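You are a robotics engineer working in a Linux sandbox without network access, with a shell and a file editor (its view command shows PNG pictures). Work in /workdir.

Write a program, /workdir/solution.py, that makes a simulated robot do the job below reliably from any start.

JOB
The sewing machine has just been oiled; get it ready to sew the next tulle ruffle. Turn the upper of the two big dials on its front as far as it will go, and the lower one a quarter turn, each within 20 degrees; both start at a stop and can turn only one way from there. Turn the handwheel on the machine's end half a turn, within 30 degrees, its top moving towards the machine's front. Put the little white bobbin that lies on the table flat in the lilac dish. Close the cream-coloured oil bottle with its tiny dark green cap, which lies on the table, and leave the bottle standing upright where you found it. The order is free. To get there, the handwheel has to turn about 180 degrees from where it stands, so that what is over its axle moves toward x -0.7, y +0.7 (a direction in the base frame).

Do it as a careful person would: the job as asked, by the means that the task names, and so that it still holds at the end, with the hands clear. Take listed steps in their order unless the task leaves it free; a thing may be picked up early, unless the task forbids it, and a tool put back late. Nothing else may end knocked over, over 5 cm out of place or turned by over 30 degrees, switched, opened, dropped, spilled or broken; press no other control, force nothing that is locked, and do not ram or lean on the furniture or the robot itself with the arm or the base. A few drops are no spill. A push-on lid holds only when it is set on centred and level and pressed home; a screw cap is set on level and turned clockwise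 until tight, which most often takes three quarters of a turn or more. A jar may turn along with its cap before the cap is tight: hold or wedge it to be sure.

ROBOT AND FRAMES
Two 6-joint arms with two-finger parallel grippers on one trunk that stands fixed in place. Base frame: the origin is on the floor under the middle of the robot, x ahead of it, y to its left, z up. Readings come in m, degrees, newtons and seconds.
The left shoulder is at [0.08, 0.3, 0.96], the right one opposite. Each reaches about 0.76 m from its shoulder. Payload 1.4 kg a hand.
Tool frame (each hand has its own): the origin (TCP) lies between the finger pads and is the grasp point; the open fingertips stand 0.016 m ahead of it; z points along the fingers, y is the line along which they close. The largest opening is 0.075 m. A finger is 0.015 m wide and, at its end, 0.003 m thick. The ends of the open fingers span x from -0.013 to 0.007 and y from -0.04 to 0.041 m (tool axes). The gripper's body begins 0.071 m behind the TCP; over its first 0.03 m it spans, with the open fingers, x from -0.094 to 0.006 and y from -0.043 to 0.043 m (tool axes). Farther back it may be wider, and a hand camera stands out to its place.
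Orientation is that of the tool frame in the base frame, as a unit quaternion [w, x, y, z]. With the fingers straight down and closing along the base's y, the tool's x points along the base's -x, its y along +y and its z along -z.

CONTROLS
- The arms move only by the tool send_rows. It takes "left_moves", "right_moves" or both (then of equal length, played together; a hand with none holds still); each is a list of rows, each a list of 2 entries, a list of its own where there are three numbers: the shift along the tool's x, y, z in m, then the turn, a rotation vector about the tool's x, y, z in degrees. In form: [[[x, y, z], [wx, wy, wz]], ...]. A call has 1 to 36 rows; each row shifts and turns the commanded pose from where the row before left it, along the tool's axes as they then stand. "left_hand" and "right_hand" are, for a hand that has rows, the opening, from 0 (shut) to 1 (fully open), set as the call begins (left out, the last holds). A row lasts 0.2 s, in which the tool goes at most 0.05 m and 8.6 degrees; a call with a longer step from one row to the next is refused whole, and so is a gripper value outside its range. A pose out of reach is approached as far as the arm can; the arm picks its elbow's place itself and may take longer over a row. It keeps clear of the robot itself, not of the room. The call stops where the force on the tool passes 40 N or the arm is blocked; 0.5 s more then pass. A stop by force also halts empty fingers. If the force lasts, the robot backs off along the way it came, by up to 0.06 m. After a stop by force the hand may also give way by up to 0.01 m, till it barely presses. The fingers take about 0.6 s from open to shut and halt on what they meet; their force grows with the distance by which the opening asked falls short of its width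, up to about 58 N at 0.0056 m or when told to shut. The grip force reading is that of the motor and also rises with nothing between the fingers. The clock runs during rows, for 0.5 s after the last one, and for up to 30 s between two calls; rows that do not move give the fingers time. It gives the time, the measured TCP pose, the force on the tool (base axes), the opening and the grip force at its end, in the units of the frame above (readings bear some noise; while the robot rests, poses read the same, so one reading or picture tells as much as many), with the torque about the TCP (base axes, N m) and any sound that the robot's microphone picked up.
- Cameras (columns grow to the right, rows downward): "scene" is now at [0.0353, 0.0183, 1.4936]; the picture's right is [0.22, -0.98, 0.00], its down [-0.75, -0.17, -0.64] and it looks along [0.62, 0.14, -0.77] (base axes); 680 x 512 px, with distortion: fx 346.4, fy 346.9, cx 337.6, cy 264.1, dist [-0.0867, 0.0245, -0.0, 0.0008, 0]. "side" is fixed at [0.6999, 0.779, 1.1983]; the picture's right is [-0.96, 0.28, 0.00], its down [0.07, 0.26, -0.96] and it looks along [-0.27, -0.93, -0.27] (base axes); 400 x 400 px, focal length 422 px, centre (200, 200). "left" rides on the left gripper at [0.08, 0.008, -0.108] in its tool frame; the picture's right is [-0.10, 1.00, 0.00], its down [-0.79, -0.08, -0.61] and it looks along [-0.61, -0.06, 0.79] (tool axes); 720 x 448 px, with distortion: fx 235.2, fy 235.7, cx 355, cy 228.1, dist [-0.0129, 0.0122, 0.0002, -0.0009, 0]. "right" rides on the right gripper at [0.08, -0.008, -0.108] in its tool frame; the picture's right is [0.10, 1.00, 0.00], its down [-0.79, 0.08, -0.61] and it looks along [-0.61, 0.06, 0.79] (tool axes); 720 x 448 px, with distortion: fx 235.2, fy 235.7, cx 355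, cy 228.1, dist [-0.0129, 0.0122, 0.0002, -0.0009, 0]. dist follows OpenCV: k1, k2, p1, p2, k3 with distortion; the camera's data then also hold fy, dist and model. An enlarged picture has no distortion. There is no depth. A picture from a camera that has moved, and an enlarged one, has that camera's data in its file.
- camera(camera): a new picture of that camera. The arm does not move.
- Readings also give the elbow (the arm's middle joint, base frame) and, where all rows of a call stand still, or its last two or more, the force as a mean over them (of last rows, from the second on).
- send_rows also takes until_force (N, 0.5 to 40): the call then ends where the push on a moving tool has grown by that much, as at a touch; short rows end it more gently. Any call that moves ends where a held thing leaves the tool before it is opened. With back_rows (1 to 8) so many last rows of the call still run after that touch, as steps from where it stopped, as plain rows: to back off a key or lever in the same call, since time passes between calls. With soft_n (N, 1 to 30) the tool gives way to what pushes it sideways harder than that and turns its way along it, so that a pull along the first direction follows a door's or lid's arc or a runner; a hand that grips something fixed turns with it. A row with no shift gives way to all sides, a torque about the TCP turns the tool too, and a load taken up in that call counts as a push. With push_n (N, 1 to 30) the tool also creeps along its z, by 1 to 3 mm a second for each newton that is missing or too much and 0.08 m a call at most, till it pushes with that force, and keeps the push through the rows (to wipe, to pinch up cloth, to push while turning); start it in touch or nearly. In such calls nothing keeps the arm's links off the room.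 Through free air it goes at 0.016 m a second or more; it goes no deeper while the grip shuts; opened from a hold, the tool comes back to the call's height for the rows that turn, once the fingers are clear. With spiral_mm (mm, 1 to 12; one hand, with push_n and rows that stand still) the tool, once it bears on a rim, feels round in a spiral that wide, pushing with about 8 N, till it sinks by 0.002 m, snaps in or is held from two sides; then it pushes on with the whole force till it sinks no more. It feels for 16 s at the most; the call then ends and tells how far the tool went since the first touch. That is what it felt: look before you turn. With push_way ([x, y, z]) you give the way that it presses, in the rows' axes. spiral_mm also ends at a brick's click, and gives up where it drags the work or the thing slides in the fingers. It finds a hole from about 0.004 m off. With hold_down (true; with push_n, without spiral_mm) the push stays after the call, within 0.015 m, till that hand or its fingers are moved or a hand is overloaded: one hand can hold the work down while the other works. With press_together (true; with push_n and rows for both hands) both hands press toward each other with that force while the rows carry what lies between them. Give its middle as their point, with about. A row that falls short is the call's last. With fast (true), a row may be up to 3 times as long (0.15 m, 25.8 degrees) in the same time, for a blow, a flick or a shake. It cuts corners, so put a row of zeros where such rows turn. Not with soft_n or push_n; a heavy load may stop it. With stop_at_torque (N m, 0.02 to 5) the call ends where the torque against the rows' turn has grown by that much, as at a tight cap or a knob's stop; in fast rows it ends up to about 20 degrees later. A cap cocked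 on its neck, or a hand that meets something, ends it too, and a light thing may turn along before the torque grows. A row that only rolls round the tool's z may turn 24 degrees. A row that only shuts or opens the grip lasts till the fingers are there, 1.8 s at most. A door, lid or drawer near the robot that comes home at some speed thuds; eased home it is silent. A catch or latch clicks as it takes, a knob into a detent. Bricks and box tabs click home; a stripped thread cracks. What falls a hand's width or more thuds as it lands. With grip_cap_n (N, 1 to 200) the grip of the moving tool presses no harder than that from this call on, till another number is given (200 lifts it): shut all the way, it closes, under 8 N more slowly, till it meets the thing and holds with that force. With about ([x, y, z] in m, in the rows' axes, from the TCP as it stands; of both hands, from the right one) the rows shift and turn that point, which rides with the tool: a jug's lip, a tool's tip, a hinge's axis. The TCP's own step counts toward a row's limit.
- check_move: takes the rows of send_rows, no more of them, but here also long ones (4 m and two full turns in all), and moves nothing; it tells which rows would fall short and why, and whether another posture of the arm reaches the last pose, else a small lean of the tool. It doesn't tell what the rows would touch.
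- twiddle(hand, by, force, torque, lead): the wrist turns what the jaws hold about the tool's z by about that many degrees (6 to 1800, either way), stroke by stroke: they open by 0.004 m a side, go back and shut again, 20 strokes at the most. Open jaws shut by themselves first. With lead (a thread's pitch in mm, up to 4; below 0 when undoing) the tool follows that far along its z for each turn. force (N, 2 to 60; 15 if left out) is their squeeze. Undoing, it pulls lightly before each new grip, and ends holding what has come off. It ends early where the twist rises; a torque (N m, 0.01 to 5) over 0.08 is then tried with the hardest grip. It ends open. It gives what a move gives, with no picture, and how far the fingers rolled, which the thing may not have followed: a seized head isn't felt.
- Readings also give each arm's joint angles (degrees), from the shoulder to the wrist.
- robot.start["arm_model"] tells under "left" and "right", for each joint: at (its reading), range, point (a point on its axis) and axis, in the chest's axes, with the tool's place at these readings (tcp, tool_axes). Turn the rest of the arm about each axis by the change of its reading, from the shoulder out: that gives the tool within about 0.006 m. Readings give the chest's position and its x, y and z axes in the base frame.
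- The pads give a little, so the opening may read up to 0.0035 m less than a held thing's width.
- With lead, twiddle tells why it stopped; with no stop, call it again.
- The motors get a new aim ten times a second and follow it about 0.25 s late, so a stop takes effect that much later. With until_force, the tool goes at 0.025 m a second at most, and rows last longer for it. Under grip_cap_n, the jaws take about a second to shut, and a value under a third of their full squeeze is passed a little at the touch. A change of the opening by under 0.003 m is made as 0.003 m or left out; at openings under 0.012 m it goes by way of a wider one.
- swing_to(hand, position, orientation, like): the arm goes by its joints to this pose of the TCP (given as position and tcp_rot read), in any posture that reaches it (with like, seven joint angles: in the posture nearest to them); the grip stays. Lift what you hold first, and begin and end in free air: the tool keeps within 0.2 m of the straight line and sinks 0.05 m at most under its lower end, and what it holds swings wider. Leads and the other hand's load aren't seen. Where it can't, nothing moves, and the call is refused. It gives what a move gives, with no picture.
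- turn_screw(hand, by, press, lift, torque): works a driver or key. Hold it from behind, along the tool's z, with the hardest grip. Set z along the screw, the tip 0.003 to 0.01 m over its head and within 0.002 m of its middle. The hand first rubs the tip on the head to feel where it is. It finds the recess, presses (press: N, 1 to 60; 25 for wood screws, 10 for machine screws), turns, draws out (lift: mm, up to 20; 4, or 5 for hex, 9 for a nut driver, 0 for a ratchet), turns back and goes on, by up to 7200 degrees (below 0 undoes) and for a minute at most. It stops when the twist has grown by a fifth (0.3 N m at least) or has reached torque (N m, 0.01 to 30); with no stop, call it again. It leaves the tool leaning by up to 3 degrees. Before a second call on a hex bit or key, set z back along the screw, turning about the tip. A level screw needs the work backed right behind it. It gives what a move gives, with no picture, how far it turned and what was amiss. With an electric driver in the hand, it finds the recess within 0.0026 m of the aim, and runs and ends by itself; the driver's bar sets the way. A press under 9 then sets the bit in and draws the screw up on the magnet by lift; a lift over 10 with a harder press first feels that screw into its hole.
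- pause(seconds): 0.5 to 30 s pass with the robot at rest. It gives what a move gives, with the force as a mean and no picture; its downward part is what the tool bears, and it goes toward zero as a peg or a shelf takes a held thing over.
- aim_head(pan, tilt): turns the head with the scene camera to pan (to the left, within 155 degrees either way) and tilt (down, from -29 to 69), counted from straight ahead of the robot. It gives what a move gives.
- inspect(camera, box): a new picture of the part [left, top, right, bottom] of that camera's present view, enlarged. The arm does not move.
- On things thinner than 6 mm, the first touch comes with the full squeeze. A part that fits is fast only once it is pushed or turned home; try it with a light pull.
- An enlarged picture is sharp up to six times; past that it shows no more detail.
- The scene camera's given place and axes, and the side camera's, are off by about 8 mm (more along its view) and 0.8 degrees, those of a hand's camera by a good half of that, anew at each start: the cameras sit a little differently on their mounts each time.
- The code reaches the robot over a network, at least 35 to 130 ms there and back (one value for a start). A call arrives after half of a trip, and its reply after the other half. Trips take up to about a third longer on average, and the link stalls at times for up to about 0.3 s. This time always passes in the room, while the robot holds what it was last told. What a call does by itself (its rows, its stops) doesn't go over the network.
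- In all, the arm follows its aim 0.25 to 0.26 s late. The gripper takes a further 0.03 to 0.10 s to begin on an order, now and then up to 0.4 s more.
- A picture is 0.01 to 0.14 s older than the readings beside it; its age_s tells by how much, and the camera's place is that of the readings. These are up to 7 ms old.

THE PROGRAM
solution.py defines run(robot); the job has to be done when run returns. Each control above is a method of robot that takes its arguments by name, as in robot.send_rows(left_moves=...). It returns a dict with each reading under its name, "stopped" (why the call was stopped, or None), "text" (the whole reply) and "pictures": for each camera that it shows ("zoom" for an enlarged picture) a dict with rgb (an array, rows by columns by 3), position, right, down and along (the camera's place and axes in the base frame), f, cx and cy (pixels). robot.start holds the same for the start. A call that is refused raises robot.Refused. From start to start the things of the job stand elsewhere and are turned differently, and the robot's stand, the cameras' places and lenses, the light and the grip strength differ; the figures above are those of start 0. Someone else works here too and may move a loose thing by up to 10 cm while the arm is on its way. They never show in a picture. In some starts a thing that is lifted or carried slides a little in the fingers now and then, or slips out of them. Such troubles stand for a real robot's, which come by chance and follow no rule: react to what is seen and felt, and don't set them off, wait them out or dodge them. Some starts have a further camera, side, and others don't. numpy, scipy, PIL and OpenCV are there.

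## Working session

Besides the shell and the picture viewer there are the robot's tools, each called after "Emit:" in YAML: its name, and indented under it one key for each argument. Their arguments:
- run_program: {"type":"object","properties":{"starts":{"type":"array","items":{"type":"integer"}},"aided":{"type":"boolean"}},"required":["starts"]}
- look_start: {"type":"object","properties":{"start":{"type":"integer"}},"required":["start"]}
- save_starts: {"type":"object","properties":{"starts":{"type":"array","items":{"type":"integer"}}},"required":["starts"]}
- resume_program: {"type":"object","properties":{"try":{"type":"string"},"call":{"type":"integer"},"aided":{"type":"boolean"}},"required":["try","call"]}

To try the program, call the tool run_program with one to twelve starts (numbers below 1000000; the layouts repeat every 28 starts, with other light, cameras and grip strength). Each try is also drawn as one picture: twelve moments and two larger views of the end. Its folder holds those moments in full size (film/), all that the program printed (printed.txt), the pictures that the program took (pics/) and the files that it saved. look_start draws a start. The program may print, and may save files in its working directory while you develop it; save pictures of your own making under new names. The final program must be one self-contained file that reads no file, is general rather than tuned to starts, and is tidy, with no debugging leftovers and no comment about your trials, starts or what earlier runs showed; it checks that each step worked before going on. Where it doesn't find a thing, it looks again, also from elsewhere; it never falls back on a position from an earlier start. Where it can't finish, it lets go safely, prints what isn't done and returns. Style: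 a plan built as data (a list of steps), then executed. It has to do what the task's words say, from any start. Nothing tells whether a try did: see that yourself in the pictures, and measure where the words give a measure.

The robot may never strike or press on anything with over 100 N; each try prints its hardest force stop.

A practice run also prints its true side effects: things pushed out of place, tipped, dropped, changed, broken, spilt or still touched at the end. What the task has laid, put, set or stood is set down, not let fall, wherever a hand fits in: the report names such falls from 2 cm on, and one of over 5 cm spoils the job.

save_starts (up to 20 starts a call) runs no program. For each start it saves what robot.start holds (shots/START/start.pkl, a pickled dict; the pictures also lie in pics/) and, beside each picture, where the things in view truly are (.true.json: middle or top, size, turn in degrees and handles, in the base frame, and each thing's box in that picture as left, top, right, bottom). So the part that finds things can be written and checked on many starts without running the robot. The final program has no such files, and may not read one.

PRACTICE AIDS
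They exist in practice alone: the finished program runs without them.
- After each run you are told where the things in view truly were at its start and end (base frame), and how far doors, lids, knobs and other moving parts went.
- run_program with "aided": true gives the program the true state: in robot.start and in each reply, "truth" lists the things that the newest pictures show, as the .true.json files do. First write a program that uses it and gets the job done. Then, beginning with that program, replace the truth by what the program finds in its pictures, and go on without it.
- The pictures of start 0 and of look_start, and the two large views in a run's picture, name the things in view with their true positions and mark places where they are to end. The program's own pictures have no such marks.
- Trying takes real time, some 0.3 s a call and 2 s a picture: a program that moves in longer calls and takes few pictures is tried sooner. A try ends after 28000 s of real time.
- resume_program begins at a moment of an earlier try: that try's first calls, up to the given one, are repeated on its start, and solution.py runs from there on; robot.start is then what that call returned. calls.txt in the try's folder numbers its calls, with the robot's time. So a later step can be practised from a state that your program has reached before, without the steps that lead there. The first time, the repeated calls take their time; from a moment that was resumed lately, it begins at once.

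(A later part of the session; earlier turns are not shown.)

```bash
cd /workdir && cat src/p1_base.py
```

```text
"""Get a freshly oiled sewing machine ready: two dials, the handwheel, a bobbin and a bottle cap.

Lengths are in metres and angles in degrees. The head camera surveys the table, the hand
cameras are registered against that survey, and every step is measured again after it is done.
"""
import heapq
from collections import defaultdict
from contextlib import contextmanager, suppress
from dataclasses import dataclass, replace
from functools import cached_property
from itertools import product

import cv2
import numpy as np
from scipy import ndimage
from scipy.optimize import least_squares
from scipy.spatial.transform import Rotation

UP = np.array([0.0, 0.0, 1.0])
TABLE = 0.75
WORKSPACE = np.array([0.42, 0.08, TABLE])
FINGERTIP = np.array([0.0, 0.0, 0.016])
FULL_OPENING = 0.075


class Trouble(Exception):
    """A step did not go as planned; the message says what was seen or felt."""


class Stopped(Trouble):
    """The robot ended a move early."""


# ---------------------------------------------------------------- geometry

def unit(v):
    v = np.asarray(v, float)
    return v / np.linalg.norm(v, axis=-1, keepdims=True)


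def turn(axis, degrees):
    """Rotation matrices about one axis, for one angle or an array of them."""
    degrees = np.asarray(degrees, float)
    vectors = degrees.reshape(-1, 1) * unit(axis)
    return Rotation.from_rotvec(vectors, degrees=True).as_matrix().reshape(degrees.shape + (3, 3))


def rotation_vector(matrix):
    flat = Rotation.from_matrix(matrix.reshape(-1, 3, 3)).as_rotvec(degrees=True)
    return flat.reshape(matrix.shape[:-1])


def rotation_matrix(vector):
    return Rotation.from_rotvec(vector, degrees=True).as_matrix()


def apply(matrices, vectors):
    return np.einsum('...ij,...j->...i', matrices, vectors)


def pointing(heading, dip, roll=0.0):
    """Tool axes for fingers that point along a heading, dipped below level, camera underneath."""
    level = np.array([[0.0, 0.0, 1.0], [0.0, 1.0, 0.0], [-1.0, 0.0, 0.0]])
    return turn(UP, heading) @ turn([0, 1, 0], dip) @ turn([1, 0, 0], roll) @ level


def ring(radius, count=24, first=0.0, last=360.0):
    angles = np.radians(np.linspace(first, last, count, endpoint=False))
    return radius * np.stack([np.cos(angles), np.sin(angles), np.zeros(count)], -1)


def grid(*axes):
    return np.stack(np.meshgrid(*axes, indexing='ij'), -1).reshape(-1, len(axes))


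def wrap(degrees):
    return (degrees + 180.0) % 360.0 - 180.0


def minimise(misses, x, slack=1.0, step=0.03):
    """Least squares from x on that gives little weight to misses beyond the slack."""
    def slopes(x):
        return np.transpose([misses(x + nudge) - misses(x - nudge) for nudge in step * np.eye(len(x))]) / (2 * step)

    return least_squares(misses, x, slopes, loss='cauchy', f_scale=slack, max_nfev=40).x


# ---------------------------------------------------------------- pictures

def blur(image, sigma):
    return cv2.GaussianBlur(np.asarray(image, np.float32), (0, 0), sigma)


@dataclass
class View:
    """A picture with its camera; the columns of axes are right, down and along."""
    rgb: np.ndarray
    position: np.ndarray
    axes: np.ndarray
    focal: np.ndarray
    centre: np.ndarray
    distortion: np.ndarray

    @classmethod
    def of(cls, picture):
        axes = np.array([picture[name] for name in ('right', 'down', 'along')], float).T
        return cls(np.asarray(picture['rgb']), np.array(picture['position'], float),
                   Rotation.from_matrix(axes).as_matrix(),
                   np.array([picture['f'], picture.get('fy', picture['f'])], float),
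                   np.array([picture['cx'], picture['cy']], float),
                   np.array(picture.get('dist', np.zeros(5)), float))

    @property
    def size(self):
        return np.array(self.rgb.shape[1::-1])

    @cached_property
    def smooth(self):
        return blur(self.rgb, 0.7)

    @cached_property
    def wood(self):
        """The colour of the table's wood."""
        pixels = self.smooth[::3, ::3].reshape(-1, 3) + 4
        red, green, blue = pixels.T
        wood = pixels[(red > 1.2 * green) & (green > 1.2 * blue) & (red > 40)]
        return np.median(wood, 0) if len(wood) > 300 else np.percentile(pixels, 90, axis=0) * [0.68, 0.5, 0.325]

    @cached_property
    def tones(self):
        """Coolness, pinkness and lightness of each pixel, as logarithms relative to the table's wood."""
        relative = np.log((self.smooth + 4) / self.wood)
        return (relative @ [[-1, 1, 0], [0, -2, 1], [1, 1, 0]]).astype(np.float32)

    @cached_property
    def edges(self):
        """Sharp edges as unit vectors at twice the angle of their normals; soft shading and grain give little."""
        down, right = np.gradient(blur(self.rgb, 1.0) - blur(self.rgb, 3.0), axis=(0, 1))
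        power = np.sum(right ** 2 + down ** 2, -1, keepdims=True)
        return np.stack([right ** 2 - down ** 2, 2 * right * down], -1).sum(2) / (power + 4 * np.median(power) + 0.05)

    def _bend(self, xy):
        k1, k2, p1, p2, k3 = self.distortion
        x, y = xy[..., 0], xy[..., 1]
        r2 = np.minimum(x * x + y * y, 4.0)
        radial = k1 * r2 + k2 * r2 ** 2 + k3 * r2 ** 3
        return np.stack([x * radial + 2 * p1 * x * y + p2 * (r2 + 2 * x * x),
                         y * radial + p1 * (r2 + 2 * y * y) + 2 * p2 * x * y], -1)

    def project(self, points):
        local = (np.asarray(points) - self.position) @ self.axes
        xy = local[..., :2] / np.maximum(local[..., 2:], 1e-3)
        if self.distortion.any():
            xy = xy + self._bend(xy)
        return self.centre + self.focal * xy

    def rays(self, pixels):
        seen = xy = (np.asarray(pixels, float) - self.centre) / self.focal
        for _ in range(8):
            xy = seen - self._bend(xy)
        return unit(np.concatenate([xy, np.ones_like(xy[..., :1])], -1) @ self.axes.T)

    def at_height(self, pixels, height):
        rays = self.rays(pixels)
        return self.position + rays * (height - self.position[2]) / rays[..., 2:]

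    def shows(self, points, margin=0):
        pixels = self.project(points)
        return np.all((pixels >= margin) & (pixels <= self.size - 1 - margin), -1)

    def towards(self, point):
        """Two directions across the line of sight to a point, and the one along it."""
        sight = unit(point - self.position)
        sideways = unit(np.cross(sight, UP))
        return np.array([sideways, np.cross(sight, sideways), sight])

    def pixel_size(self, point):
        return (point - self.position) @ self.axes[:, 2] / self.focal[0]

    def sample(self, image, points, outside=0.0):
        """Values of an image of this view where the points appear."""
        pixels = self.project(points)
        flat = pixels.reshape(-1, 2).T[::-1]
        planes = image[..., None] if image.ndim == 2 else image
        values = [ndimage.map_coordinates(planes[..., k], flat, np.float32, order=1, cval=outside)
                  for k in range(planes.shape[2])]
        return np.stack(values, -1).reshape(pixels.shape[:-1] + image.shape[2:])

    def moved(self, shift, rotation):
        return replace(self, position=self.position + shift, axes=rotation @ self.axes)

    def box_around(self, point, span):
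        half = max(span / 2 / self.pixel_size(point), 12)
        middle = np.clip(self.project(point), 8, self.size - 8)
        corners = np.clip([middle - half, middle + half], 0, self.size)
        return [int(v) for v in corners.ravel()]


# ---------------------------------------------------------------- arms

class Arm:
    """One arm, moved in joint space.

    The cameras measure its errors: an offset between each motor's reading and its joint, and a shift
    between the robot's frame and the one the head sees. Poses given and taken are corrected for both.
    """
    JOINTS = [0, 1, 3, 4, 5, 6]
    PLAY = np.array([0.15, 0.5, 0.3, 0.15, 0.2, 0.15])
    MOST_LAG = np.array([0.8, 2.0, 2.2, 1.8, 1.2, 1.0])
    STIFFNESS = np.array([1.4, 1.4, 1.4, 0.175, 0.175, 0.175])
    MOBILITY = np.array([1.0, 0.5, 1.0, 1.5, 1.0, 0.3])
    DOUBT = np.array([0.7, 0.7, 0.7, 2.0, 2.0, 2.0, 0.012, 0.012, 0.012])

    def __init__(self, robot, side):
        self.robot, self.side, self.reading = robot, side, robot.start
        model = robot.start['arm_model'][side]
        chest = np.array(robot.start['chest position'])
        self.zero = np.array(model['at'])[self.JOINTS]
        self.limits = np.array(model['range'])[self.JOINTS]
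        self.pivots = np.array(model['point'])[self.JOINTS] + chest
        self.spindles = unit(np.array(model['axis'])[self.JOINTS])
        self.tcp = np.array(model['tcp']) + chest
        self.tool = Rotation.from_matrix(np.array(model['tool_axes']).T).as_matrix()
        self.offset, self.shift = np.zeros(6), np.zeros(3)
        self.aim = self.motors
        point, axes = self.forward(self.aim)
        camera = View.of(robot.start['pictures'][side])
        self.mount = replace(camera, position=(camera.position - point) @ axes, axes=axes.T @ camera.axes)
        self.mount_error = np.zeros(3)

    def chain(self, joints):
        """Tool point, tool axes, joint pivots and joint spindles for any array of joint angles."""
        joints = np.asarray(joints, float)
        axes, shift = np.eye(3), np.broadcast_to(self.shift, joints.shape[:-1] + (3,))
        pivots, spindles = [], []
        for k in range(6):
            pivots.append(apply(axes, self.pivots[k]) + shift)
            spindles.append(np.broadcast_to(apply(axes, self.spindles[k]), shift.shape))
            axes = axes @ turn(self.spindles[k], joints[..., k] - self.zero[k])
            shift = pivots[k] - apply(axes, self.pivots[k])
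        return apply(axes, self.tcp) + shift, axes @ self.tool, np.stack(pivots, -2), np.stack(spindles, -2)

    def forward(self, joints):
        return self.chain(joints)[:2]

    def linearise(self, joints, point, axes):
        """The Jacobian (per degree) and the remaining shift and turn (radians) to a pose."""
        at, facing, pivots, spindles = self.chain(joints)
        columns = np.concatenate([np.cross(spindles, at[..., None, :] - pivots), spindles], -1)
        twist = np.radians(rotation_vector(axes @ np.swapaxes(facing, -1, -2)))
        return np.radians(np.swapaxes(columns, -1, -2)), np.concatenate([point - at, twist], -1)

    def inverse(self, point, axes, seed=None):
        """Joint angles for any array of poses, and whether each is reached with room to spare."""
        shape = np.broadcast_shapes(np.shape(point)[:-1], np.shape(axes)[:-2])
        joints = np.broadcast_to([0, 25, 100, 0, 90, 0] if seed is None else seed, shape + (6,))
        scale = np.array([1, 1, 1, 0.2, 0.2, 0.2])
        for _ in range(25):
            jacobian, error = self.linearise(joints, point, axes)
            jacobian, error = jacobian * scale[:, None], error * scale
            miss = np.linalg.norm(error, axis=-1)
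            if miss.max() < 2e-5:
                break
            across = np.swapaxes(jacobian, -1, -2)
            step = np.linalg.solve(across @ jacobian + 2e-8 * np.eye(6), across @ error[..., None])[..., 0]
            step /= np.maximum(1, np.abs(step).max(-1, keepdims=True) / 25)
            joints = np.clip(joints + step, *(self.limits.T + self.offset))
        return joints, (miss < 5e-4) & self.allowed(joints)

    def allowed(self, joints, slack=0.0):
        """Whether postures keep off the joint limits and the stretched elbow and folded wrist."""
        low = np.maximum(self.limits[:, 0] + 3, [-180, -180, 30, -180, 14, -180])
        high = np.minimum(self.limits[:, 1] - 3, [180, 180, 165, 180, 166, 180])
        motors = joints - self.offset
        return np.all((motors >= low - slack) & (motors <= high + slack), -1)

    def stretch(self, joints, easy):
        """By how many degrees the elbow is straighter than an easy bend; a straight arm is unsteady."""
        return np.maximum(easy - (joints - self.offset)[..., 2], 0)

    def read(self, name):
        return np.array(self.reading[f'{self.side}_{name}'])

    @property
    def motors(self):
        """The motors' angles, refined with the finer reading of the tool's pose."""
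        joints = self.read('joint angles')[self.JOINTS]
        axes = Rotation.from_quat(np.roll(self.read('tcp_rot'), -1)).as_matrix()
        jacobian, error = self.linearise(joints, self.read('position') + self.shift, axes)
        weight = 1 / np.array([5e-5, 5e-5, 5e-5, 1e-3, 1e-3, 1e-3])
        system = np.vstack([jacobian * weight[:, None], np.eye(6) / 0.03])
        return joints + np.linalg.lstsq(system, np.r_[error * weight, np.zeros(6)], rcond=None)[0]

    @property
    def joints(self):
        return self.motors + self.offset

    @property
    def point(self):
        return self.forward(self.joints)[0]

    @property
    def axes(self):
        return self.forward(self.joints)[1]

    @property
    def width(self):
        return float(self.read('gripper_width'))

    def anchor(self):
        """Set the commanded pose to where the tool is, so that it is known exactly."""
        self.aim = self.motors
        point, axes = self.forward(self.aim)
        self.reading = self.robot.swing_to(
            hand=self.side, position=(point - self.shift).tolist(), like=self.read('joint angles').tolist(),
            orientation=np.roll(Rotation.from_matrix(axes).as_quat(), 1).tolist())

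    def command(self, aims, opening=None, **options):
        """Send one row for each set of motor angles."""
        for first in range(0, len(aims), 36):
            points, axes = self.forward(np.vstack([self.aim, aims[first:first + 36]]))
            back = np.swapaxes(axes[:-1], -1, -2)
            rows = np.stack([apply(back, np.diff(points, axis=0)), rotation_vector(back @ axes[1:])], 1)
            options[f'{self.side}_moves'] = rows.tolist()
            if opening is not None:
                options[f'{self.side}_hand'] = float(np.clip(opening / FULL_OPENING, 0, 1))
            self.reading = self.robot.send_rows(**options)
            self.aim = np.array(aims[first:first + 36][-1])
            if self.reading['stopped']:
                reason = self.reading['stopped']
                self.anchor()
                raise Stopped(f'the {self.side} arm was stopped ({reason})')

    def steer(self, aims, speed=0.2, **options):
        """Run through a list of motor angles at an even pace that eases in and out."""
        aims = np.vstack([self.aim, aims])
        dense = np.concatenate([np.linspace(a, b, 8, endpoint=False) for a, b in zip(aims, aims[1:])] + [aims[-1:]])
        points, axes = self.forward(dense)
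        twist = np.linalg.norm(rotation_vector(np.swapaxes(axes[:-1], -1, -2) @ axes[1:]), axis=-1)
        effort = np.max([np.linalg.norm(np.diff(points, axis=0), axis=-1), twist * 0.0055,
                         np.abs(np.diff(dense, axis=0)).max(-1) * 0.004], 0)
        rows = np.r_[0, np.cumsum(effort + 1e-9)] / (0.2 * speed)
        pace = np.r_[0.5, np.ones(max(int(np.ceil(rows[-1] - 1)), 0)), 0.4, 0.1]
        marks = np.cumsum(pace) / pace.sum() * rows[-1]
        self.command(np.stack([np.interp(marks, rows, column) for column in dense.T], -1), **options)

    def follow(self, path, speed=0.2, **options):
        """Follow true joint angles, leading each motor by the play in its joint."""
        path = np.atleast_2d(path) - self.offset
        steps = np.diff(np.vstack([self.motors, path]), axis=0)
        lead, aims = self.aim - self.motors, []
        for target, step in zip(path, steps):
            lead = np.clip(lead + 4 * step, -self.PLAY, self.PLAY)
            aims.append(target + lead)
        self.steer(aims, speed, **options)

    def trail(self, points, axes):
        """Joint angles along a run of close poses, each solved from the one before."""
        path = [self.joints]
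        for point, facing in zip(points, axes):
            joints, _ = self.inverse(point, facing, path[-1])
            if (np.linalg.norm(self.forward(joints)[0] - point) > 0.003 or np.abs(joints - path[-1]).max() > 25
                    or not self.allowed(joints, slack=10)):
                raise Trouble(f'the {self.side} arm cannot reach {np.round(point, 3)}')
            path.append(joints)
        return np.array(path[1:])

    def line(self, point, axes=None):
        """Joint angles along the straight line from the present pose to another."""
        start, facing = self.forward(self.joints)
        twist = rotation_vector((facing if axes is None else axes) @ facing.T)
        count = int(max(np.linalg.norm(point - start) / 0.01, np.linalg.norm(twist) / 5)) + 1
        share = np.arange(1, count + 1)[:, None] / count
        return self.trail(start + share * (point - start), rotation_matrix(share * twist) @ facing)

    def slide(self, point, axes=None, speed=0.08, **options):
        self.follow(self.line(point, axes), speed, **options)

    def settle(self, point, tolerance=0.001, tries=8):
        """Creep onto a point, favouring the joints that have the least play to take up, and never pressing hard."""
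        for _ in range(tries):
            jacobian, error = self.linearise(self.joints, point, self.axes)
            if np.linalg.norm(error[:3]) < tolerance:
                break
            before, mobility = self.motors, self.MOBILITY
            for _ in range(3):
                step = mobility * (np.linalg.pinv(jacobian[:3] * mobility) @ error[:3])
                slack = np.maximum(self.PLAY - np.sign(step) * (self.aim - before), 0)
                mobility = self.MOBILITY / (1 + slack / 0.4)
            aim = self.aim + step + np.sign(step) * np.minimum(slack, 5 * np.abs(step))
            aim = np.clip(aim, before - self.MOST_LAG, before + self.MOST_LAG)
            self.command([(self.aim + aim) / 2, aim, aim])
        return point - self.point

    def bearing(self, joints, force, tip):
        """Motor angles at which a point of the tool, held in this posture, pushes with a force."""
        point, axes, pivots, spindles = self.chain(joints)
        torques = np.cross(spindles, point + axes @ tip - pivots) @ force
        return joints - self.offset + torques / self.STIFFNESS

    def grip(self, opening, force=None):
        """Set the opening and wait for the fingers."""
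        options = {} if force is None else {'grip_cap_n': force}
        self.command([self.aim] * 5, opening, **options)

    def expected_view(self, joints=None):
        point, axes = self.forward(self.joints if joints is None else joints)
        return replace(self.mount, position=point + axes @ (self.mount.position + self.mount_error),
                       axes=axes @ self.mount.axes)

    def look(self, point=None, span=None):
        """A picture from the hand, enlarged around a point if one is given, with its true camera."""
        if point is None:
            picture = self.robot.camera(camera=self.side)['pictures'][self.side]
        else:
            box = self.expected_view().box_around(point, span)
            picture = self.robot.inspect(camera=self.side, box=box)['pictures']['zoom']
        view = View.of(picture)
        (read_point, read_axes), (point, axes) = self.forward(self.motors), self.forward(self.joints)
        place = (view.position + self.shift - read_point) @ read_axes + self.mount_error
        return replace(view, position=point + axes @ place, axes=axes @ read_axes.T @ view.axes)

    def calibrate(self, view, fitted):
        """Correct the errors in the likeliest way, given a hand view and where its camera has proved to be."""
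        rotation = fitted.axes @ view.axes.T
        point, axes = fitted.position + rotation @ (self.point - view.position), rotation @ self.axes
        jacobian, error = self.linearise(self.joints, point, axes)
        effects = np.hstack([jacobian, np.eye(6, 3)]) * self.DOUBT
        self.offset = self.offset + (self.DOUBT * (np.linalg.pinv(effects) @ error))[:6]
        self.shift = self.shift + point - self.point
```

```bash
cd /workdir && cat src/p6_bench.py src/p7_knobs.py src/p9_plan.py src/x_util.py
```

```text
# ---------------------------------------------------------------- the workbench

HEAD_POSES = [(5, 58), (15, 52), (-8, 52)]
TILES = grid([0.6, 0.3], [-0.12, 0.14, 0.38], [TABLE])
WOOD_VIEWS = {'left': [((0.42, 0.15, 0.95), -20, 60), ((0.36, 0.25, 0.95), 0, 60), ((0.46, 0.1, 0.97), -40, 70)],
              'right': [((0.42, 0.08, 0.95), 40, 60), ((0.36, 0.15, 0.95), 60, 60), ((0.46, 0.0, 0.97), 20, 70)]}
LOOKOUTS = {'left': [((0.3, 0.2, 0.92), 60, 100), ((0.3, 0.25, 0.95), -10, 85), ((0.52, 0.05, 0.95), -45, 65),
                     ((0.4, -0.05, 0.97), -60, 70)],
            'right': [((0.32, 0.0, 0.95), 50, 80), ((0.58, -0.12, 0.95), 15, 55), ((0.45, -0.2, 0.97), 10, 70)]}


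class Bench:
    """The robot and what it has seen and done. The head camera's view of the table is the common frame."""

    def __init__(self, robot):
        self.robot, self.room = robot, Room()
        self.arms = [Arm(robot, side) for side in PARKED]
        self.wide = self.reference = self.machine = None
        self.places, self.poses, self.calibrations, self.pinches = {}, {}, {}, defaultdict(list)
        self.first_angles, self.angles, self.stopped, self.visits = {}, {}, set(), defaultdict(int)
        self.cap_holds = False

    def glance(self, point=None, span=None):
        """A picture from the head, enlarged around a point if one is given."""
        if point is None:
            return View.of(self.robot.camera(camera='scene')['pictures']['scene'])
        view = View.of(self.robot.inspect(camera='scene', box=self.wide.box_around(point, span))['pictures']['zoom'])
        if self.reference:
            view.wood = self.reference.wood
        return view

    def park(self):
        """Fold the arms away, and return them to their calibration on the table."""
        for arm in self.arms:
            if np.abs(arm.joints - PARKED[arm.side]).max() > 10:
                self.room.travel(arm, PARKED[arm.side])
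            arm.offset, arm.shift = self.calibrations.get(arm, (np.zeros(6), np.zeros(3)))

    def reachable(self, arm, points, axes, margin=0.015, width=None, touch=()):
        """Postures for an array of poses, and which of them are reached and clear."""
        joints, reached = arm.inverse(points, axes)
        return joints, reached & (self.room.clearance(arm, joints, width, touch) > margin)

    def visit(self, arm, points, axes):
        """Go to the first of some poses that is reached and clear."""
        joints, usable = self.reachable(arm, points, axes)
        if not usable.any():
            raise Trouble(f'the {arm.side} arm has no room to work')
        self.room.travel(arm, joints.reshape(-1, 6)[usable.argmax()])

    def tour(self, arm, stations):
        """Take a hand to each of some stations that it can get to, and yield there."""
        for point, heading, dip in stations:
            with suppress(Trouble):
                self.visit(arm, point + np.array([[0.0], [0.04]]) * UP, pointing(heading, dip))
                yield

    def register(self, arm):
        """Calibrate an arm on the table's grain."""
        for _ in self.tour(arm, WOOD_VIEWS[arm.side]):
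            view = arm.look()
            fitted = register(view, self.reference)
            if fitted:
                arm.calibrate(view, fitted)
                self.calibrations[arm] = arm.offset, arm.shift
                break
        log('register', arm.side, arm.offset.round(1), mm(arm.shift))
        self.park()

    def note(self, shape, foot):
        self.places[shape] = foot
        self.room.blocks[shape.name] = [post(foot, radius, height) for (radius, _), (_, height)
                                        in zip(shape.profile, shape.profile[1:])]

    def spot(self, shape, view, look):
        """Search a view for a thing, confirm it in a closer picture and note its pose; once handled, it may lie."""
        lying = Toppled.all_ways(shape) if self.pinches[shape] else []
        foot, score = max((search(view, pose) for pose in [shape] + lying[::12]), key=lambda found: found[1])
        if score < 0.15:
            return False
        close = look(foot + shape.middle * UP, 0.04 + 3 * max(shape.radius, shape.middle))
        fits = {pose: trace(close, pose, foot, np.diag([0.01, 0.01, 0.0])) for pose in [shape] + lying}
        pose = max(fits, key=lambda pose: fits[pose][2] + 0.03 * (pose is shape))
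        foot, _, match = fits[pose]
        log('spot', shape.name, foot, score, match, fits[shape][2], contrast(close, pose, foot), getattr(pose, 'heading', None), keep_view(shape.name, close, foot=foot, axis=UP))
        if match < 0.45 or pose is not shape and match + contrast(close, pose, foot) < 0.95:
            return False
        self.note(shape, foot)
        self.poses[shape] = pose
        return True

    def spot_from_head(self, shape):
        areas = [(self.places[shape], 0.35)] if shape in self.places else []
        areas += [(WORKSPACE, 0.6)] + [(tile, 0.36) for tile in TILES]
        return any(self.spot(shape, self.glance(*area), self.glance) for area in areas)

    def find(self, shape):
        """The place of a thing on the table, as the head sees it or else one of the hands."""
        if self.spot_from_head(shape):
            return self.places[shape]
        for arm in self.arms:
            found = any(self.spot(shape, arm.look(), arm.look) for _ in self.tour(arm, LOOKOUTS[arm.side]))
            self.park()
            if found:
                return self.places[shape]
        raise Trouble(f'the {shape.name} is nowhere to be seen')

    def spot_machine(self, rough):
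        """Fit the print on the machine's front near a rough frame, and note where the machine stands."""
        view = self.glance(rough.at([0.05, -0.03, 0.92]), 0.24)
        fitted, _, matches = fit_panel(view, rough, 0.012)
        log('machine', matches)
        if matches.min() < 0.6:
            return False
        axes = turn(UP, np.degrees(np.arctan2(fitted.axes[1, 0], fitted.axes[0, 0])))
        self.machine = Frame(view.at_height(view.project(fitted.at(PANEL)), PANEL[2]) - axes @ PANEL, axes)
        self.room.blocks.update(machine_blocks(self.machine))
        return True

    def find_machine(self, view):
        if self.machine and self.spot_machine(self.machine):
            return True
        rough, score = search_machine(view)
        return score > 0.1 and self.spot_machine(rough)

    def look_around(self):
        """Bring the obstacles up to date, and calibrate any arm that still needs it."""
        view = self.glance()
        self.find_machine(view)
        sprays = search_sprays(view, self.machine)
        self.room.blocks['sprays'] = [block for frame in sprays for block in spray_blocks(frame)]
        for shape in SAUCER, DISH, BOTTLE:
            if shape not in self.places or contrast(view, shape, self.places[shape]) < 0.3:
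                self.spot(shape, view, self.glance)
        for arm in self.arms:
            if arm not in self.calibrations:
                self.register(arm)


def clear_view(bench):
    """Fold both arms out of the head's view and measure where the hand cameras sit."""
    for arm in bench.arms:
        arm.anchor()
        arm.slide(arm.point + 0.08 * UP, speed=0.2)
        for roll in (0, 40, -40):
            arm.follow(PARKED[arm.side] + [0, 0, 0, 0, 0, roll])
            error = fingertip_error(arm.look(arm.point + arm.axes @ FINGERTIP, 0.11), arm.point, arm.axes, arm.width)
            log('mount', error)
            if error is not None:
                arm.mount_error = error
                break


def survey(bench):
    """Measure the machine and the cloth before it."""
    for pan, tilt in HEAD_POSES:
        bench.robot.aim_head(pan=pan, tilt=tilt)
        bench.wide = bench.glance()
        if bench.find_machine(bench.wide):
            bench.reference = bench.glance(WORKSPACE, 0.55)
            bench.room.blocks['cloth'] = [Heap(bench.wide, bench.machine)]
            return
    raise Trouble('the sewing machine is not recognised')


# ---------------------------------------------------------------- turning the knobs

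STANDOFF = 0.035
SCALE_END = 180
MOST_STROKES = 25
PANEL_VIEWS = [(0.075, -45, 22), (0.09, -38, 15), (0.08, -32, 28)]


def grasps(machine, knob, cant, lean, spin):
    """Tool poses on a knob, canted towards one finger, leaning about the line between both and spun about its axle."""
    axis = machine.axes @ knob.axis
    square, pad = np.stack([UP, np.cross(UP, axis), -axis], 1), FINGERTIP / (1 if knob.ribbed else 2)
    tilted = turn([1, 0, 0], cant) @ turn([0, 1, 0], lean)
    axes = turn(axis, spin) @ square @ tilted
    sinks = knob.depth - np.abs(tilted[..., 2, :]) @ (FINGERTIP - pad + [0.007, knob.width / 2, 0])
    return machine.at(knob.centre) - sinks[..., None] * axis - axes @ pad, axes


def plan_stroke(bench, arm, knob, wanted):
    """The best single stroke towards a wanted turn: its worth, its degrees and the tool's poses along it.

    A rim can be taken anywhere and from the side. A rib is taken nearly square on, but lets the lean drift.
    """
    if knob.ribbed:
        options = grid([0, -4, 4, -8, 8, -11, 11], knob.leans, [0, -0.25, 0.25, -0.5, 0.5], [0, 180])
    else:
        options = grid([0], knob.leans, [0], np.arange(0, 360, 5))
    cant, lean, drift, first = options.T[..., None]
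    turns = np.arange(0, min(abs(wanted), 100) + 5, 5)
    leans = np.clip(lean + drift * turns, lean.min(), lean.max())
    angle, way = bench.angles.get(knob, 0.0), np.sign(wanted)
    settings = np.stack(np.broadcast_arrays(cant, 5 * np.round(leans / 5), angle + (first + way * turns) % 360), -1)
    distinct, index = np.unique(settings.reshape(-1, 3), axis=0, return_inverse=True)
    points, axes = grasps(bench.machine, knob, *distinct.T)
    joints, free = bench.reachable(arm, points, axes, 0.007, knob.opening, (knob.name, 'machine'))
    free &= bench.reachable(arm, points - STANDOFF * axes[..., 2], axes, 0.007, knob.opening, (knob.name,))[1]
    stretches = np.where(free, 0.4 * arm.stretch(joints, 40) ** 2, np.inf)[index.reshape(leans.shape)]
    strains = options[:, :3] ** 2 @ [0.4, 0.025 if knob.ribbed else 0.005, 40]
    lengths = np.minimum(turns, abs(wanted))
    worths = np.maximum(200 + lengths - strains[:, None] - np.maximum.accumulate(stretches, 1), 0) * (lengths > 0)
    best, last = np.unravel_index(worths.argmax(), worths.shape)
    path = np.linspace(0, lengths[last], len(turns))
    return worths[best, last], way * lengths[last], grasps(
        bench.machine, knob, cant[best], np.interp(path, turns, leans[best]), angle + first[best] + way * path)


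def sight_panel(bench, arm):
    """Calibrate an arm on the print around the dials."""
    machine = bench.machine
    for _ in bench.tour(arm, [(machine.at(PANEL + [back, 0, 0]), heading, dip) for back, heading, dip in PANEL_VIEWS]):
        for reach in (0.025, 0.008, 0.008):
            view = arm.look(machine.at(PANEL), 0.2)
            seen, _, matches = fit_panel(view, machine, reach)
            rotation = machine.axes @ seen.axes.T
            shift = machine.origin + rotation @ (view.position - seen.origin) - view.position
            log('panel', matches.round(2), mm(shift), rotation_vector(rotation).round(1), arm.offset.round(1), mm(arm.shift))
            if matches.min() < 0.6:
                break
            arm.calibrate(view, view.moved(shift, rotation))
            if np.linalg.norm(shift) < 0.004:
                return
    raise Trouble(f'the {arm.side} camera does not recognise the print around the dials')


def trace_wheel(view, machine, reach):
    """How far from its expected place a view shows the handwheel, or None if its outline is not recognised."""
    centre, axis = machine.at(HANDWHEEL.centre), machine.axes @ HANDWHEEL.axis
    seen, _, match = trace(view, WHEEL_RIM, centre, reach * view.towards(centre), axis, 3)
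    log('wheel', mm((seen - centre) @ machine.axes), match, keep_view('wheel', view, seen=seen, axis=axis))
    return seen - centre if match > 0.35 else None


def sight_wheel(bench, arm):
    """Calibrate an arm on the handwheel's outline; returns the view with its corrected camera."""
    view = arm.look(bench.machine.at(HANDWHEEL.centre - 0.015 * HANDWHEEL.axis), 0.15)
    shift = trace_wheel(view, bench.machine, 0.035)
    if shift is None:
        raise Trouble('the outline of the handwheel is not recognised')
    fitted = view.moved(-shift, np.eye(3))
    arm.calibrate(view, fitted)
    return fitted


def track_wheel(bench, view):
    """Move the handwheel's reckoned angle towards what its mark shows, so that the strokes' errors do not add up."""
    angle, margin = read_knob(view, bench.machine, HANDWHEEL, 0.001)
    drift = wrap(angle - bench.angles[HANDWHEEL])
    log(' mark', angle, margin, bench.angles[HANDWHEEL])
    if margin > 0.5 and abs(drift) < 30:
        bench.angles[HANDWHEEL] += drift / 2


def face_knob(bench, knob, degrees):
    """Bring a hand that can turn a knob before it, and calibrate it there; one that has tried before counts less."""
    def merit(arm):
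        return plan_stroke(bench, arm, knob, degrees)[0] - 10 * bench.visits[arm, knob]

    for arm in sorted(bench.arms, key=merit, reverse=True):
        bench.visits[arm, knob] += 1
        try:
            arm.grip(FULL_OPENING)
            if knob in DIALS:
                sight_panel(bench, arm)
            else:
                axes = np.array([pointing(heading, dip) for heading in (15, 0, 30, -15, -30) for dip in (20, 35)])
                bench.visit(arm, bench.machine.at(knob.centre) - np.array([[[0.09]], [[0.12]]]) * axes[..., 2], axes)
                sight_wheel(bench, arm)
            if plan_stroke(bench, arm, knob, degrees)[0]:
                return arm
        except Trouble as trouble:
            print(f'{knob.name}: {trouble}')
        bench.park()
    raise Trouble(f'no hand can take the {knob.name}')


def read_angle(machine, knob, look):
    """A knob's angle in a new picture, or None if the ink on it is not recognised."""
    if knob is HANDWHEEL:
        view = look(machine.at(knob.centre - 0.01 * knob.axis), 0.12)
        shift = trace_wheel(view, machine, 0.02)
        if shift is None:
            return None
        angle, margin = read_knob(view, Frame(machine.origin + shift, machine.axes), knob, 0.001)
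        log('read', knob.name, angle, margin, keep_view('read', view))
        return angle if margin > 0.3 else None
    _, angles, matches = fit_panel(look(machine.at(PANEL), 0.22), machine, 0.005)
    log('read', angles, matches)
    return angles[DIALS.index(knob)] if min(matches[0], matches[1 + DIALS.index(knob)]) > 0.6 else None


def measure_knob(bench, knob):
    """How far a knob has been turned, as the head sees it or else a hand."""
    angle = read_angle(bench.machine, knob, bench.glance)
    if angle is None:
        angle = read_angle(bench.machine, knob, face_knob(bench, knob, 30).look)
        bench.park()
    if angle is None:
        raise Trouble(f'the {knob.name} cannot be read')
    expected = bench.angles.get(knob, 0.0)
    bench.angles[knob] = expected + wrap(angle - expected)
    return bench.angles[knob] - bench.first_angles.setdefault(knob, bench.angles[knob])


def stroke(bench, arm, knob, degrees, points, axes):
    """Take hold of a knob, turn it through some poses and let go; returns whether more strokes may follow."""
    point, facing = points[0], axes[0]
    arm.grip(knob.opening)
    bench.room.travel(arm, arm.inverse(point - STANDOFF * facing[:, 2], facing)[0])
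    if knob is HANDWHEEL:
        track_wheel(bench, sight_wheel(bench, arm))
        if arm.stretch(arm.inverse(points, axes)[0], 29).any():
            return True
    arm.slide(point - 0.7 * STANDOFF * facing[:, 2], facing, 0.04)
    arm.settle(point - 0.7 * STANDOFF * facing[:, 2], 0.0015, 4)
    try:
        for beyond in (0.0, 0.003, 0.006, 0.009):
            arm.slide(point + beyond * facing[:, 2], facing, 0.03)
            log(' in', mm((arm.point - point) @ facing), arm.read('wrist_force'))
            if not knob.ribbed or (arm.point - point) @ facing[:, 2] < beyond - 0.0035:
                break
        arm.grip(0, 25)
        log(' grip', arm.width, mm((arm.point - point) @ facing), arm.read('wrist_force'))
        if abs(arm.width - knob.width) > 0.004:
            raise Trouble(f'the fingers have missed the {knob.name}')
        path = arm.trail(points + arm.point - point + 0.001 * knob.ribbed * facing[:, 2], arm.axes @ facing.T @ axes)
        bench.angles[knob] += degrees
        with suppress(Stopped):
            arm.follow(path, 0.1, **({'stop_at_torque': 0.4} if knob in DIALS else {}))
            return True
        return False
    finally:
        log(' turned', degrees, rotation_vector(arm.axes @ facing.T) @ bench.machine.axes @ knob.axis, arm.width, mm((arm.point - points[-1]) @ arm.axes), arm.read('wrist_force'))
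        log(' text', arm.reading['stopped'], arm.reading['text'][:160].replace('\n', ' '))
        arm.grip(knob.opening)
        arm.anchor()
        arm.slide(arm.point - STANDOFF * arm.axes[:, 2])


def turn_knob(bench, knob, degrees, tolerance=6):
    """Turn a knob, stroke by stroke, till it stands at some degrees from where it was found."""
    goal = bench.first_angles[knob] + degrees
    way = np.sign(goal - bench.angles[knob])
    arm = face_knob(bench, knob, goal - bench.angles[knob])
    for _ in range(MOST_STROKES):
        if way * (goal - bench.angles[knob]) <= tolerance / 2:
            return
        worth, part, poses = plan_stroke(bench, arm, knob, goal - bench.angles[knob])
        log(knob.name, arm.side, worth, part, (bench.machine.axes @ knob.axis) @ poses[1][0], (bench.machine.axes @ knob.axis) @ poses[1][-1])
        if not worth:
            raise Trouble(f'the {arm.side} hand cannot take the {knob.name} as it stands')
        if not stroke(bench, arm, knob, part, *poses):
            return


def is_turned(bench, knob, degrees, tolerance):
    return abs(measure_knob(bench, knob) - degrees) <= tolerance


def turn_to_stop(bench, dial):
    """Turn a dial a little past the end of its scale, or past where it stands, so that it meets its stop."""
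    turn_knob(bench, dial, max(SCALE_END, bench.angles[dial] - bench.first_angles[dial]) + 14)


def is_at_stop(bench, dial):
    """Whether a dial shows the end of its scale and has stayed behind the hand that would turn it farther."""
    asked = bench.angles.get(dial, 0.0)
    turned = measure_knob(bench, dial)
    if turned < SCALE_END - 8:
        bench.stopped.discard(dial)
    elif asked - bench.angles[dial] > 7:
        bench.stopped.add(dial)
    return dial in bench.stopped


# ---------------------------------------------------------------- the plan

@dataclass(frozen=True)
class Step:
    """A part of the job, with the function that does it and the one that checks it; both take the arguments."""
    what: str
    act: object
    is_done: object
    arguments: tuple = ()


PLAN = [
    Step('turn the upper dial as far as it will go', turn_to_stop, is_at_stop, (UPPER_DIAL,)),
    Step('turn the lower dial a quarter turn', turn_knob, is_turned, (LOWER_DIAL, 90, 8)),
    Step('turn the handwheel half a turn', turn_knob, is_turned, (HANDWHEEL, 180, 14)),
    Step('lay the bobbin in the dish', carry, is_seated, (BOBBIN, DISH)),
    Step('close the oil bottle', close_bottle, is_closed),
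]


def work_at(bench, step, attempts):
    """Act until a step is seen to be done; returns whether it is."""
    for attempt in range(attempts + 1):
        try:
            bench.park()
            bench.look_around()
            if step.is_done(bench, *step.arguments):
                return True
            if attempt < attempts:
                step.act(bench, *step.arguments)
        except (Trouble, ValueError, bench.robot.Refused) as trouble:
            print(f'{step.what}: {trouble}')
    return False


def run(robot):
    bench = Bench(robot)
    left_to_do = PLAN
    try:
        clear_view(bench)
        survey(bench)
        for attempts in (4, 2):
            left_to_do = [step for step in PLAN if not work_at(bench, step, attempts)]
    except (Trouble, ValueError, robot.Refused) as trouble:
        print(trouble)
    for step in left_to_do:
        print(f'Not done: {step.what}.')
np.set_printoptions(precision=4,suppress=True,linewidth=200)
KN=('stitch length dial','stitch pattern dial','handwheel','starch spray bottle')
def truth_now(A,*names):
    if 'truth' not in A.robot.start: return ''
    T=A.robot.camera(camera='scene').get('truth',[])
    return [t['now'] if 'now' in t else (t['centre'],t['yaw'],t['tilt']) for n in names for t in T if t['name']==n and 'top' not in t]
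import pickle
_D={}
def keep(k,v,A=None,**kw):
    _D[k]=dict(view={a:getattr(v,a) for a in View.__dataclass_fields__},**kw)
    if A: _D[k].update(point=A.point,axes=A.axes,width=A.width,joints=A.joints,offset=A.offset,mount_error=A.mount_error)
    pickle.dump(_D,open('data.pkl','wb'));return v
def mm(x): return (np.asarray(x)*1000).round(1)
CN=('oil bottle cap','machine oil bottle')
_LOG=[];_cmd=Arm.command
def _logged(self,aims,opening=None,**o):
    a0,m0=self.aim.copy(),self.motors
    try: _cmd(self,aims,opening,**o)
    finally:
        _LOG.append((self.side,a0,m0,np.array(aims),self.motors,self.read('wrist_force')));pickle.dump(_LOG,open('log.pkl','wb'))
        extra={k:v for k,v in self.reading.items() if 'sound' in k.lower() and v}
        if extra or 'click' in self.reading['text'] or 'thud' in self.reading['text'] or 'crack' in self.reading['text']: log('SOUND',extra,[l for l in self.reading['text'].split('\n') if any(w in l for w in('click','thud','crack','sound'))])
Arm.command=_logged
def revive(robot,s):
    import types
    st=pickle.load(open(f'/workdir/shots/{s}/start.pkl','rb'));b=Bench(types.SimpleNamespace(start=st));b.robot=robot
    for A in b.arms: A.robot,A.reading=robot,robot.start;A.anchor()
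    return b
def log(*a): print(*[np.round(x,3 if isinstance(x,float) else 4) if isinstance(x,(float,np.ndarray,np.floating)) else x for x in a])
def keep_view(k,v,A=None,**kw):
    k='%02d_%s'%(len(_D),k.replace(' ','_'));_D[k]=dict(view={a:getattr(v,a) for a in View.__dataclass_fields__},**kw)
    pickle.dump({k:_D[k]},open(k+'.pkl','wb'));_D[k]=None;return k
import builtins,atexit
_F=open('log.txt','w')
def print(*a,**k): builtins.print(*a,**k);builtins.print(*a,file=_F,flush=True)
def log(*a): builtins.print(*[np.round(x,3 if isinstance(x,float) else 4) if isinstance(x,(float,np.ndarray,np.floating)) else x for x in a],file=_F,flush=True)
```

```bash
cd /workdir && ls runs | tail -8; cat exp7.py; for d in runs/055*; do echo $d; ls $d | head -20; tail -25 $d/log.txt | cut -c1-220; tail -12 $d/calls.txt | cut -c1-200; done
```

```text
052_start612040
053_start16
053_start2
053_start21
054_start21
055_start420104
055_start5
055_start9

def cap_truth(arm, p):
    r = arm.robot.inspect(camera=arm.side, box=arm.expected_view().box_around(p, .1))
    T = [x for x in r.get('truth', []) if 'top' not in x and x['name'] == 'oil bottle cap']
    return (np.array(T[0]['centre']), T[0]['tilt']) if T else (np.zeros(3), 99)

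def run(robot):
    b = Bench(robot)
    clear_view(b); survey(b); b.look_around(); b.park()
    view = b.glance(WORKSPACE, 0.6)
    places = grid(np.arange(0.28, 0.45, 0.02), np.arange(0.0, 0.4, 0.02), [TABLE])
    b.find(BOBBIN); find_upright(b, CAP)
    room = np.minimum(b.room.distance(places, ('table', 'cap')), .12) * (view.sample(WOOD.likeness(view), places[:, None] + ring(0.05)).mean(1) > .9)
    take = plan_carry(b, CAP, BOTTLE)
    for place in places[np.argsort(-room)]:
        leave = plan_pinch(b, take.arm, take.dip, CAP, place, 'table')
        if leave.worth > .005: break
    with picked_up(b, take, CAP) as load: set_down(b, load, leave, place)
    b.note(CAP, place); log('PLACE', place)
    for dip in (60, 42, 50, 70, 80):
      for sign in (1, -1):
        try:
            b.park(); find_upright(b, CAP)
            pinch = max((plan_pinch(b, a, dip, CAP, b.places[CAP], 'table', slants=SLANTS) for a in b.arms), key=lambda p: p.worth)
            if pinch.worth < 0: log('NOROOM', dip); continue
            arm, axes = pinch.arm, pinch.axes; h = unit(np.cross(axes[:, 1], UP)); h *= np.sign(h @ axes[:, 2])
            arm.grip(opening_for(CAP)); hover_at(b, pinch, pinch_point(axes, b.places[CAP]))
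            foot = close_in(pinch, CAP, b.places[CAP], .002); base = -.002 * np.cos(np.radians(dip)) / np.sin(np.radians(dip))
            for d in (np.arange(0, .0101, .002) if sign > 0 else -np.arange(.002, .0101, .002)):
                goal = pinch_point(axes, foot) + .002 * UP + (d + base) * h
                arm.slide(goal, axes, .02); arm.settle(goal, .001, 4)
                foot = sight(arm, CAP, foot, .008); rel = arm.point - pinch_point(arm.axes, foot)
                c0, _ = cap_truth(arm, foot)
                arm.grip(.0105, 12); c1, t1 = cap_truth(arm, foot); w1 = arm.width; c2, t2, w2 = c1, t1, 0
                if abs((c1 - c0) @ h) < .0025 and t1 < 15:
                    arm.grip(0, 12); c2, t2 = cap_truth(arm, foot); w2 = arm.width
                log('MAP', dip, arm.side, mm(rel @ h), mm(rel[2]), mm(w1), mm((c1 - c0) @ h), mm(w2), mm((c2 - c0) @ h), t2)
                arm.grip(opening_for(CAP))
                if w2 < .008 or abs((c2 - c0) @ h) > .004 or t2 > 15: break
                foot = sight(arm, CAP, foot, .008)
            arm.slide(arm.point + pinch.back)
        except Trouble as t:
            log('TROUBLE', t)
            if 'nowhere' in str(t) or 'no hand' in str(t): return
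runs/055_start420104
00_saucer.pkl
01_dish.pkl
02_oil_bottle.pkl
03_bobbin.pkl
04_cap.pkl
05_cap.pkl
06_cap.pkl
07_cap.pkl
08_cap.pkl
09_cap.pkl
10_cap.pkl
11_cap.pkl
12_cap.pkl
13_cap.pkl
14_cap.pkl
15_cap.pkl
16_cap.pkl
17_cap.pkl
18_cap.pkl
19_cap.pkl
  fit cap [ 0.2 -0.5 -0.3] 0.708 16_cap
MAP 60 left 3.1 1.9 10.9 0.0 10.1 0.0 0
  fit cap [-0.  -0.3  0.1] 0.696 17_cap
  fit cap [0.1 0.1 0.3] 0.682 18_cap
MAP 60 left 4.2 1.6 12.5 0.2 0.0 -39.4 0
spot cap [0.3388 0.2548 0.75  ] 0.391 0.729 0.729 0.5336 None 19_cap
  fit cap [0.1 3.3 0.1] 0.771 20_cap
  fit cap [-0.3  1.  -0.2] 0.728 21_cap
 low [-1.5  0.2 -0.3]
 settled [-0.7  0.5 -0.1] [ 0.6 -0.6 -2.8]
  fit cap [ 0.  -0.5  0.3] 0.754 22_cap
  fit cap [-0.2  0.2  0.1] 0.759 23_cap
TROUBLE the left arm was stopped (stopped in row 5 (left hand): the held thing left the tool; the commanded pose is now the measured one)
spot cap [ 0.388  -0.0078  0.75  ] 0.359 0.358 0.187 0.3328 300 24_cap
spot cap [ 0.6655 -0.283   0.75  ] 0.302 0.288 0.233 0.227 220 25_cap
spot cap [ 0.8762 -0.0718  0.75  ] 0.247 0.299 0.218 0.3737 220 26_cap
spot cap [ 0.3901 -0.0111  0.75  ] 0.272 0.386 0.164 0.3801 320 27_cap
spot cap [ 0.3878 -0.0075  0.75  ] 0.277 0.378 0.212 0.3221 300 28_cap
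spot cap [ 0.3822 -0.0004  0.75  ] 0.419 0.255 0.15 0.2266 270 29_cap
spot cap [0.4066 0.2262 0.75  ] 0.463 0.241 0.209 0.4013 60 30_cap
spot cap [ 0.6727 -0.1407  0.75  ] 0.393 0.236 0.164 0.3957 300 31_cap
spot cap [ 0.8867 -0.0699  0.75  ] 0.301 0.333 0.258 0.1817 50 32_cap
spot cap [ 0.7865 -0.1578  0.75  ] 0.445 0.353 0.133 0.4718 340 33_cap
spot cap [ 0.4094 -0.0022  0.75  ] 0.403 0.342 0.206 0.3653 60 34_cap
TROUBLE the cap is nowhere to be seen
176 269.3 s swing_to
177 274.4 s send_rows
178 275.2 s swing_to
179 279.0 s send_rows
180 279.1 s camera
181 281.1 s inspect
182 284.2 s swing_to
183 286.4 s send_rows
184 286.5 s camera
185 289.0 s inspect
186 292.1 s swing_to
187 295.4 s send_rows
runs/055_start5
00_saucer.pkl
01_dish.pkl
02_oil_bottle.pkl
03_bobbin.pkl
04_cap.pkl
05_cap.pkl
06_cap.pkl
07_cap.pkl
08_cap.pkl
09_cap.pkl
10_cap.pkl
11_cap.pkl
12_cap.pkl
13_cap.pkl
14_cap.pkl
15_cap.pkl
16_cap.pkl
17_cap.pkl
18_cap.pkl
19_cap.pkl
  fit cap [-3.2  2.8  4. ] 0.571 20_cap
  fit cap [-1.3  1.1  0.3] 0.562 21_cap
 low [-1.  -0.2 -0.6]
 settled [1.  0.2 0.6] [0.  0.7 2.3]
  fit cap [-0.7 -0.6  0.4] 0.624 22_cap
  fit cap [ 0.5  0.6 -0.2] 0.596 23_cap
MAP 60 left -2.3 1.9 11.5 -0.4 11.5 -0.4 0
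  fit cap [-1.1 -0.9  0. ] 0.587 24_cap
  fit cap [-0.2  0.9  0.2] 0.606 25_cap
MAP 60 left -4.1 1.5 11.2 -0.4 11.2 -0.4 0
  fit cap [-2.5 -1.8 -0.1] 0.584 26_cap
  fit cap [-0.   0.3 -0. ] 0.589 27_cap
TROUBLE the left arm was stopped (stopped in row 5 (left hand): the held thing left the tool; the commanded pose is now the measured one)
spot cap [ 0.5842 -0.2472  0.75  ] 0.347 0.317 0.2 0.2343 220 28_cap
spot cap [ 0.5843 -0.2472  0.75  ] 0.323 0.309 0.223 0.2289 220 29_cap
spot cap [ 0.7372 -0.0945  0.75  ] 0.31 0.279 0.132 0.3333 50 30_cap
spot cap [ 0.3971 -0.0787  0.75  ] 0.29 0.47 0.182 0.3581 40 31_cap
spot cap [ 0.3983 -0.0781  0.75  ] 0.307 0.48 0.142 0.3984 30 32_cap
spot cap [0.7421 0.2592 0.75  ] 0.263 0.199 0.074 0.0 250 33_cap
spot cap [ 0.3939 -0.1185  0.75  ] 0.44 0.287 0.091 0.116 50 34_cap
spot cap [ 0.418  -0.0976  0.75  ] 0.413 0.242 0.149 0.3176 280 35_cap
spot cap [ 0.3867 -0.0959  0.75  ] 0.45 0.362 0.256 0.3809 240 36_cap
spot cap [ 0.6115 -0.2148  0.75  ] 0.44 0.19 0.19 0.2993 None 37_cap
spot cap [ 0.413 -0.097  0.75 ] 0.439 0.363 0.139 0.0088 230 38_cap
TROUBLE the cap is nowhere to be seen
191 295.9 s swing_to
192 301.2 s send_rows
193 302.0 s swing_to
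194 305.9 s send_rows
195 306.1 s camera
196 308.5 s inspect
197 311.5 s swing_to
198 314.0 s send_rows
199 314.1 s camera
200 316.8 s inspect
201 319.9 s swing_to
202 323.1 s send_rows
runs/055_start9
00_saucer.pkl
01_dish.pkl
02_oil_bottle.pkl
03_bobbin.pkl
04_cap.pkl
05_cap.pkl
06_cap.pkl
07_cap.pkl
08_cap.pkl
09_cap.pkl
100_cap.pkl
101_cap.pkl
102_cap.pkl
103_cap.pkl
104_cap.pkl
105_cap.pkl
106_cap.pkl
107_cap.pkl
108_cap.pkl
109_cap.pkl
  fit cap [-0.1  0.5 -0.2] 0.806 97_cap
MAP 70 left 3.2 2.5 13.0 0.1 11.0 0.1 0
  fit cap [ 1.3 -0.9  0.1] 0.819 98_cap
  fit cap [-0.1 -0.5  0.1] 0.825 99_cap
MAP 70 left 6.0 1.8 10.8 -3.6 0 -3.6 0
spot cap [0.2964 0.3822 0.75  ] 0.701 0.836 0.836 0.8789 None 100_cap
  fit cap [-2.5  4.3  5.4] 0.847 101_cap
  fit cap [-1.4  0.3  0.3] 0.834 102_cap
 low [-1.  -0.8 -1.1]
 settled [ 0.1 -1.  -0.2] [-0.8 -0.3  0.4]
  fit cap [-0.1 -0.9  0.5] 0.819 103_cap
  fit cap [ 0.3 -0.7  0.2] 0.816 104_cap
TROUBLE the left arm was stopped (stopped in row 3 (left hand): the held thing left the tool; the commanded pose is now the measured one)
spot cap [0.3481 0.0726 0.75  ] 0.374 0.439 0.15 0.3752 60 105_cap
spot cap [ 0.5905 -0.2393  0.75  ] 0.309 0.34 0.247 0.2284 220 106_cap
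spot cap [ 0.745  -0.0849  0.75  ] 0.282 0.259 0.137 0.2001 50 107_cap
spot cap [0.3494 0.0753 0.75  ] 0.3 0.445 0.185 0.3918 50 108_cap
spot cap [0.348  0.0725 0.75  ] 0.296 0.432 0.157 0.3689 60 109_cap
spot cap [0.3431 0.0627 0.75  ] 0.395 0.406 0.157 0.3873 270 110_cap
spot cap [0.3468 0.0557 0.75  ] 0.451 0.335 0.178 0.3791 130 111_cap
spot cap [ 0.8103 -0.2048  0.75  ] 0.247 0.337 0.292 0.0503 130 112_cap
spot cap [ 0.8176 -0.021   0.75  ] 0.293 0.318 0.318 0.3591 None 113_cap
spot cap [0.7198 0.0309 0.75  ] 0.378 0.241 0.083 0.082 150 114_cap
spot cap [0.663  0.0504 0.75  ] 0.402 0.18 0.029 0.0437 100 115_cap
TROUBLE the cap is nowhere to be seen
559 742.6 s swing_to
560 747.9 s send_rows
561 748.7 s swing_to
562 752.6 s send_rows
563 752.8 s camera
564 755.2 s inspect
565 758.2 s swing_to
566 760.6 s send_rows
567 760.7 s camera
568 763.6 s inspect
569 766.2 s swing_to
570 769.5 s send_rows
```

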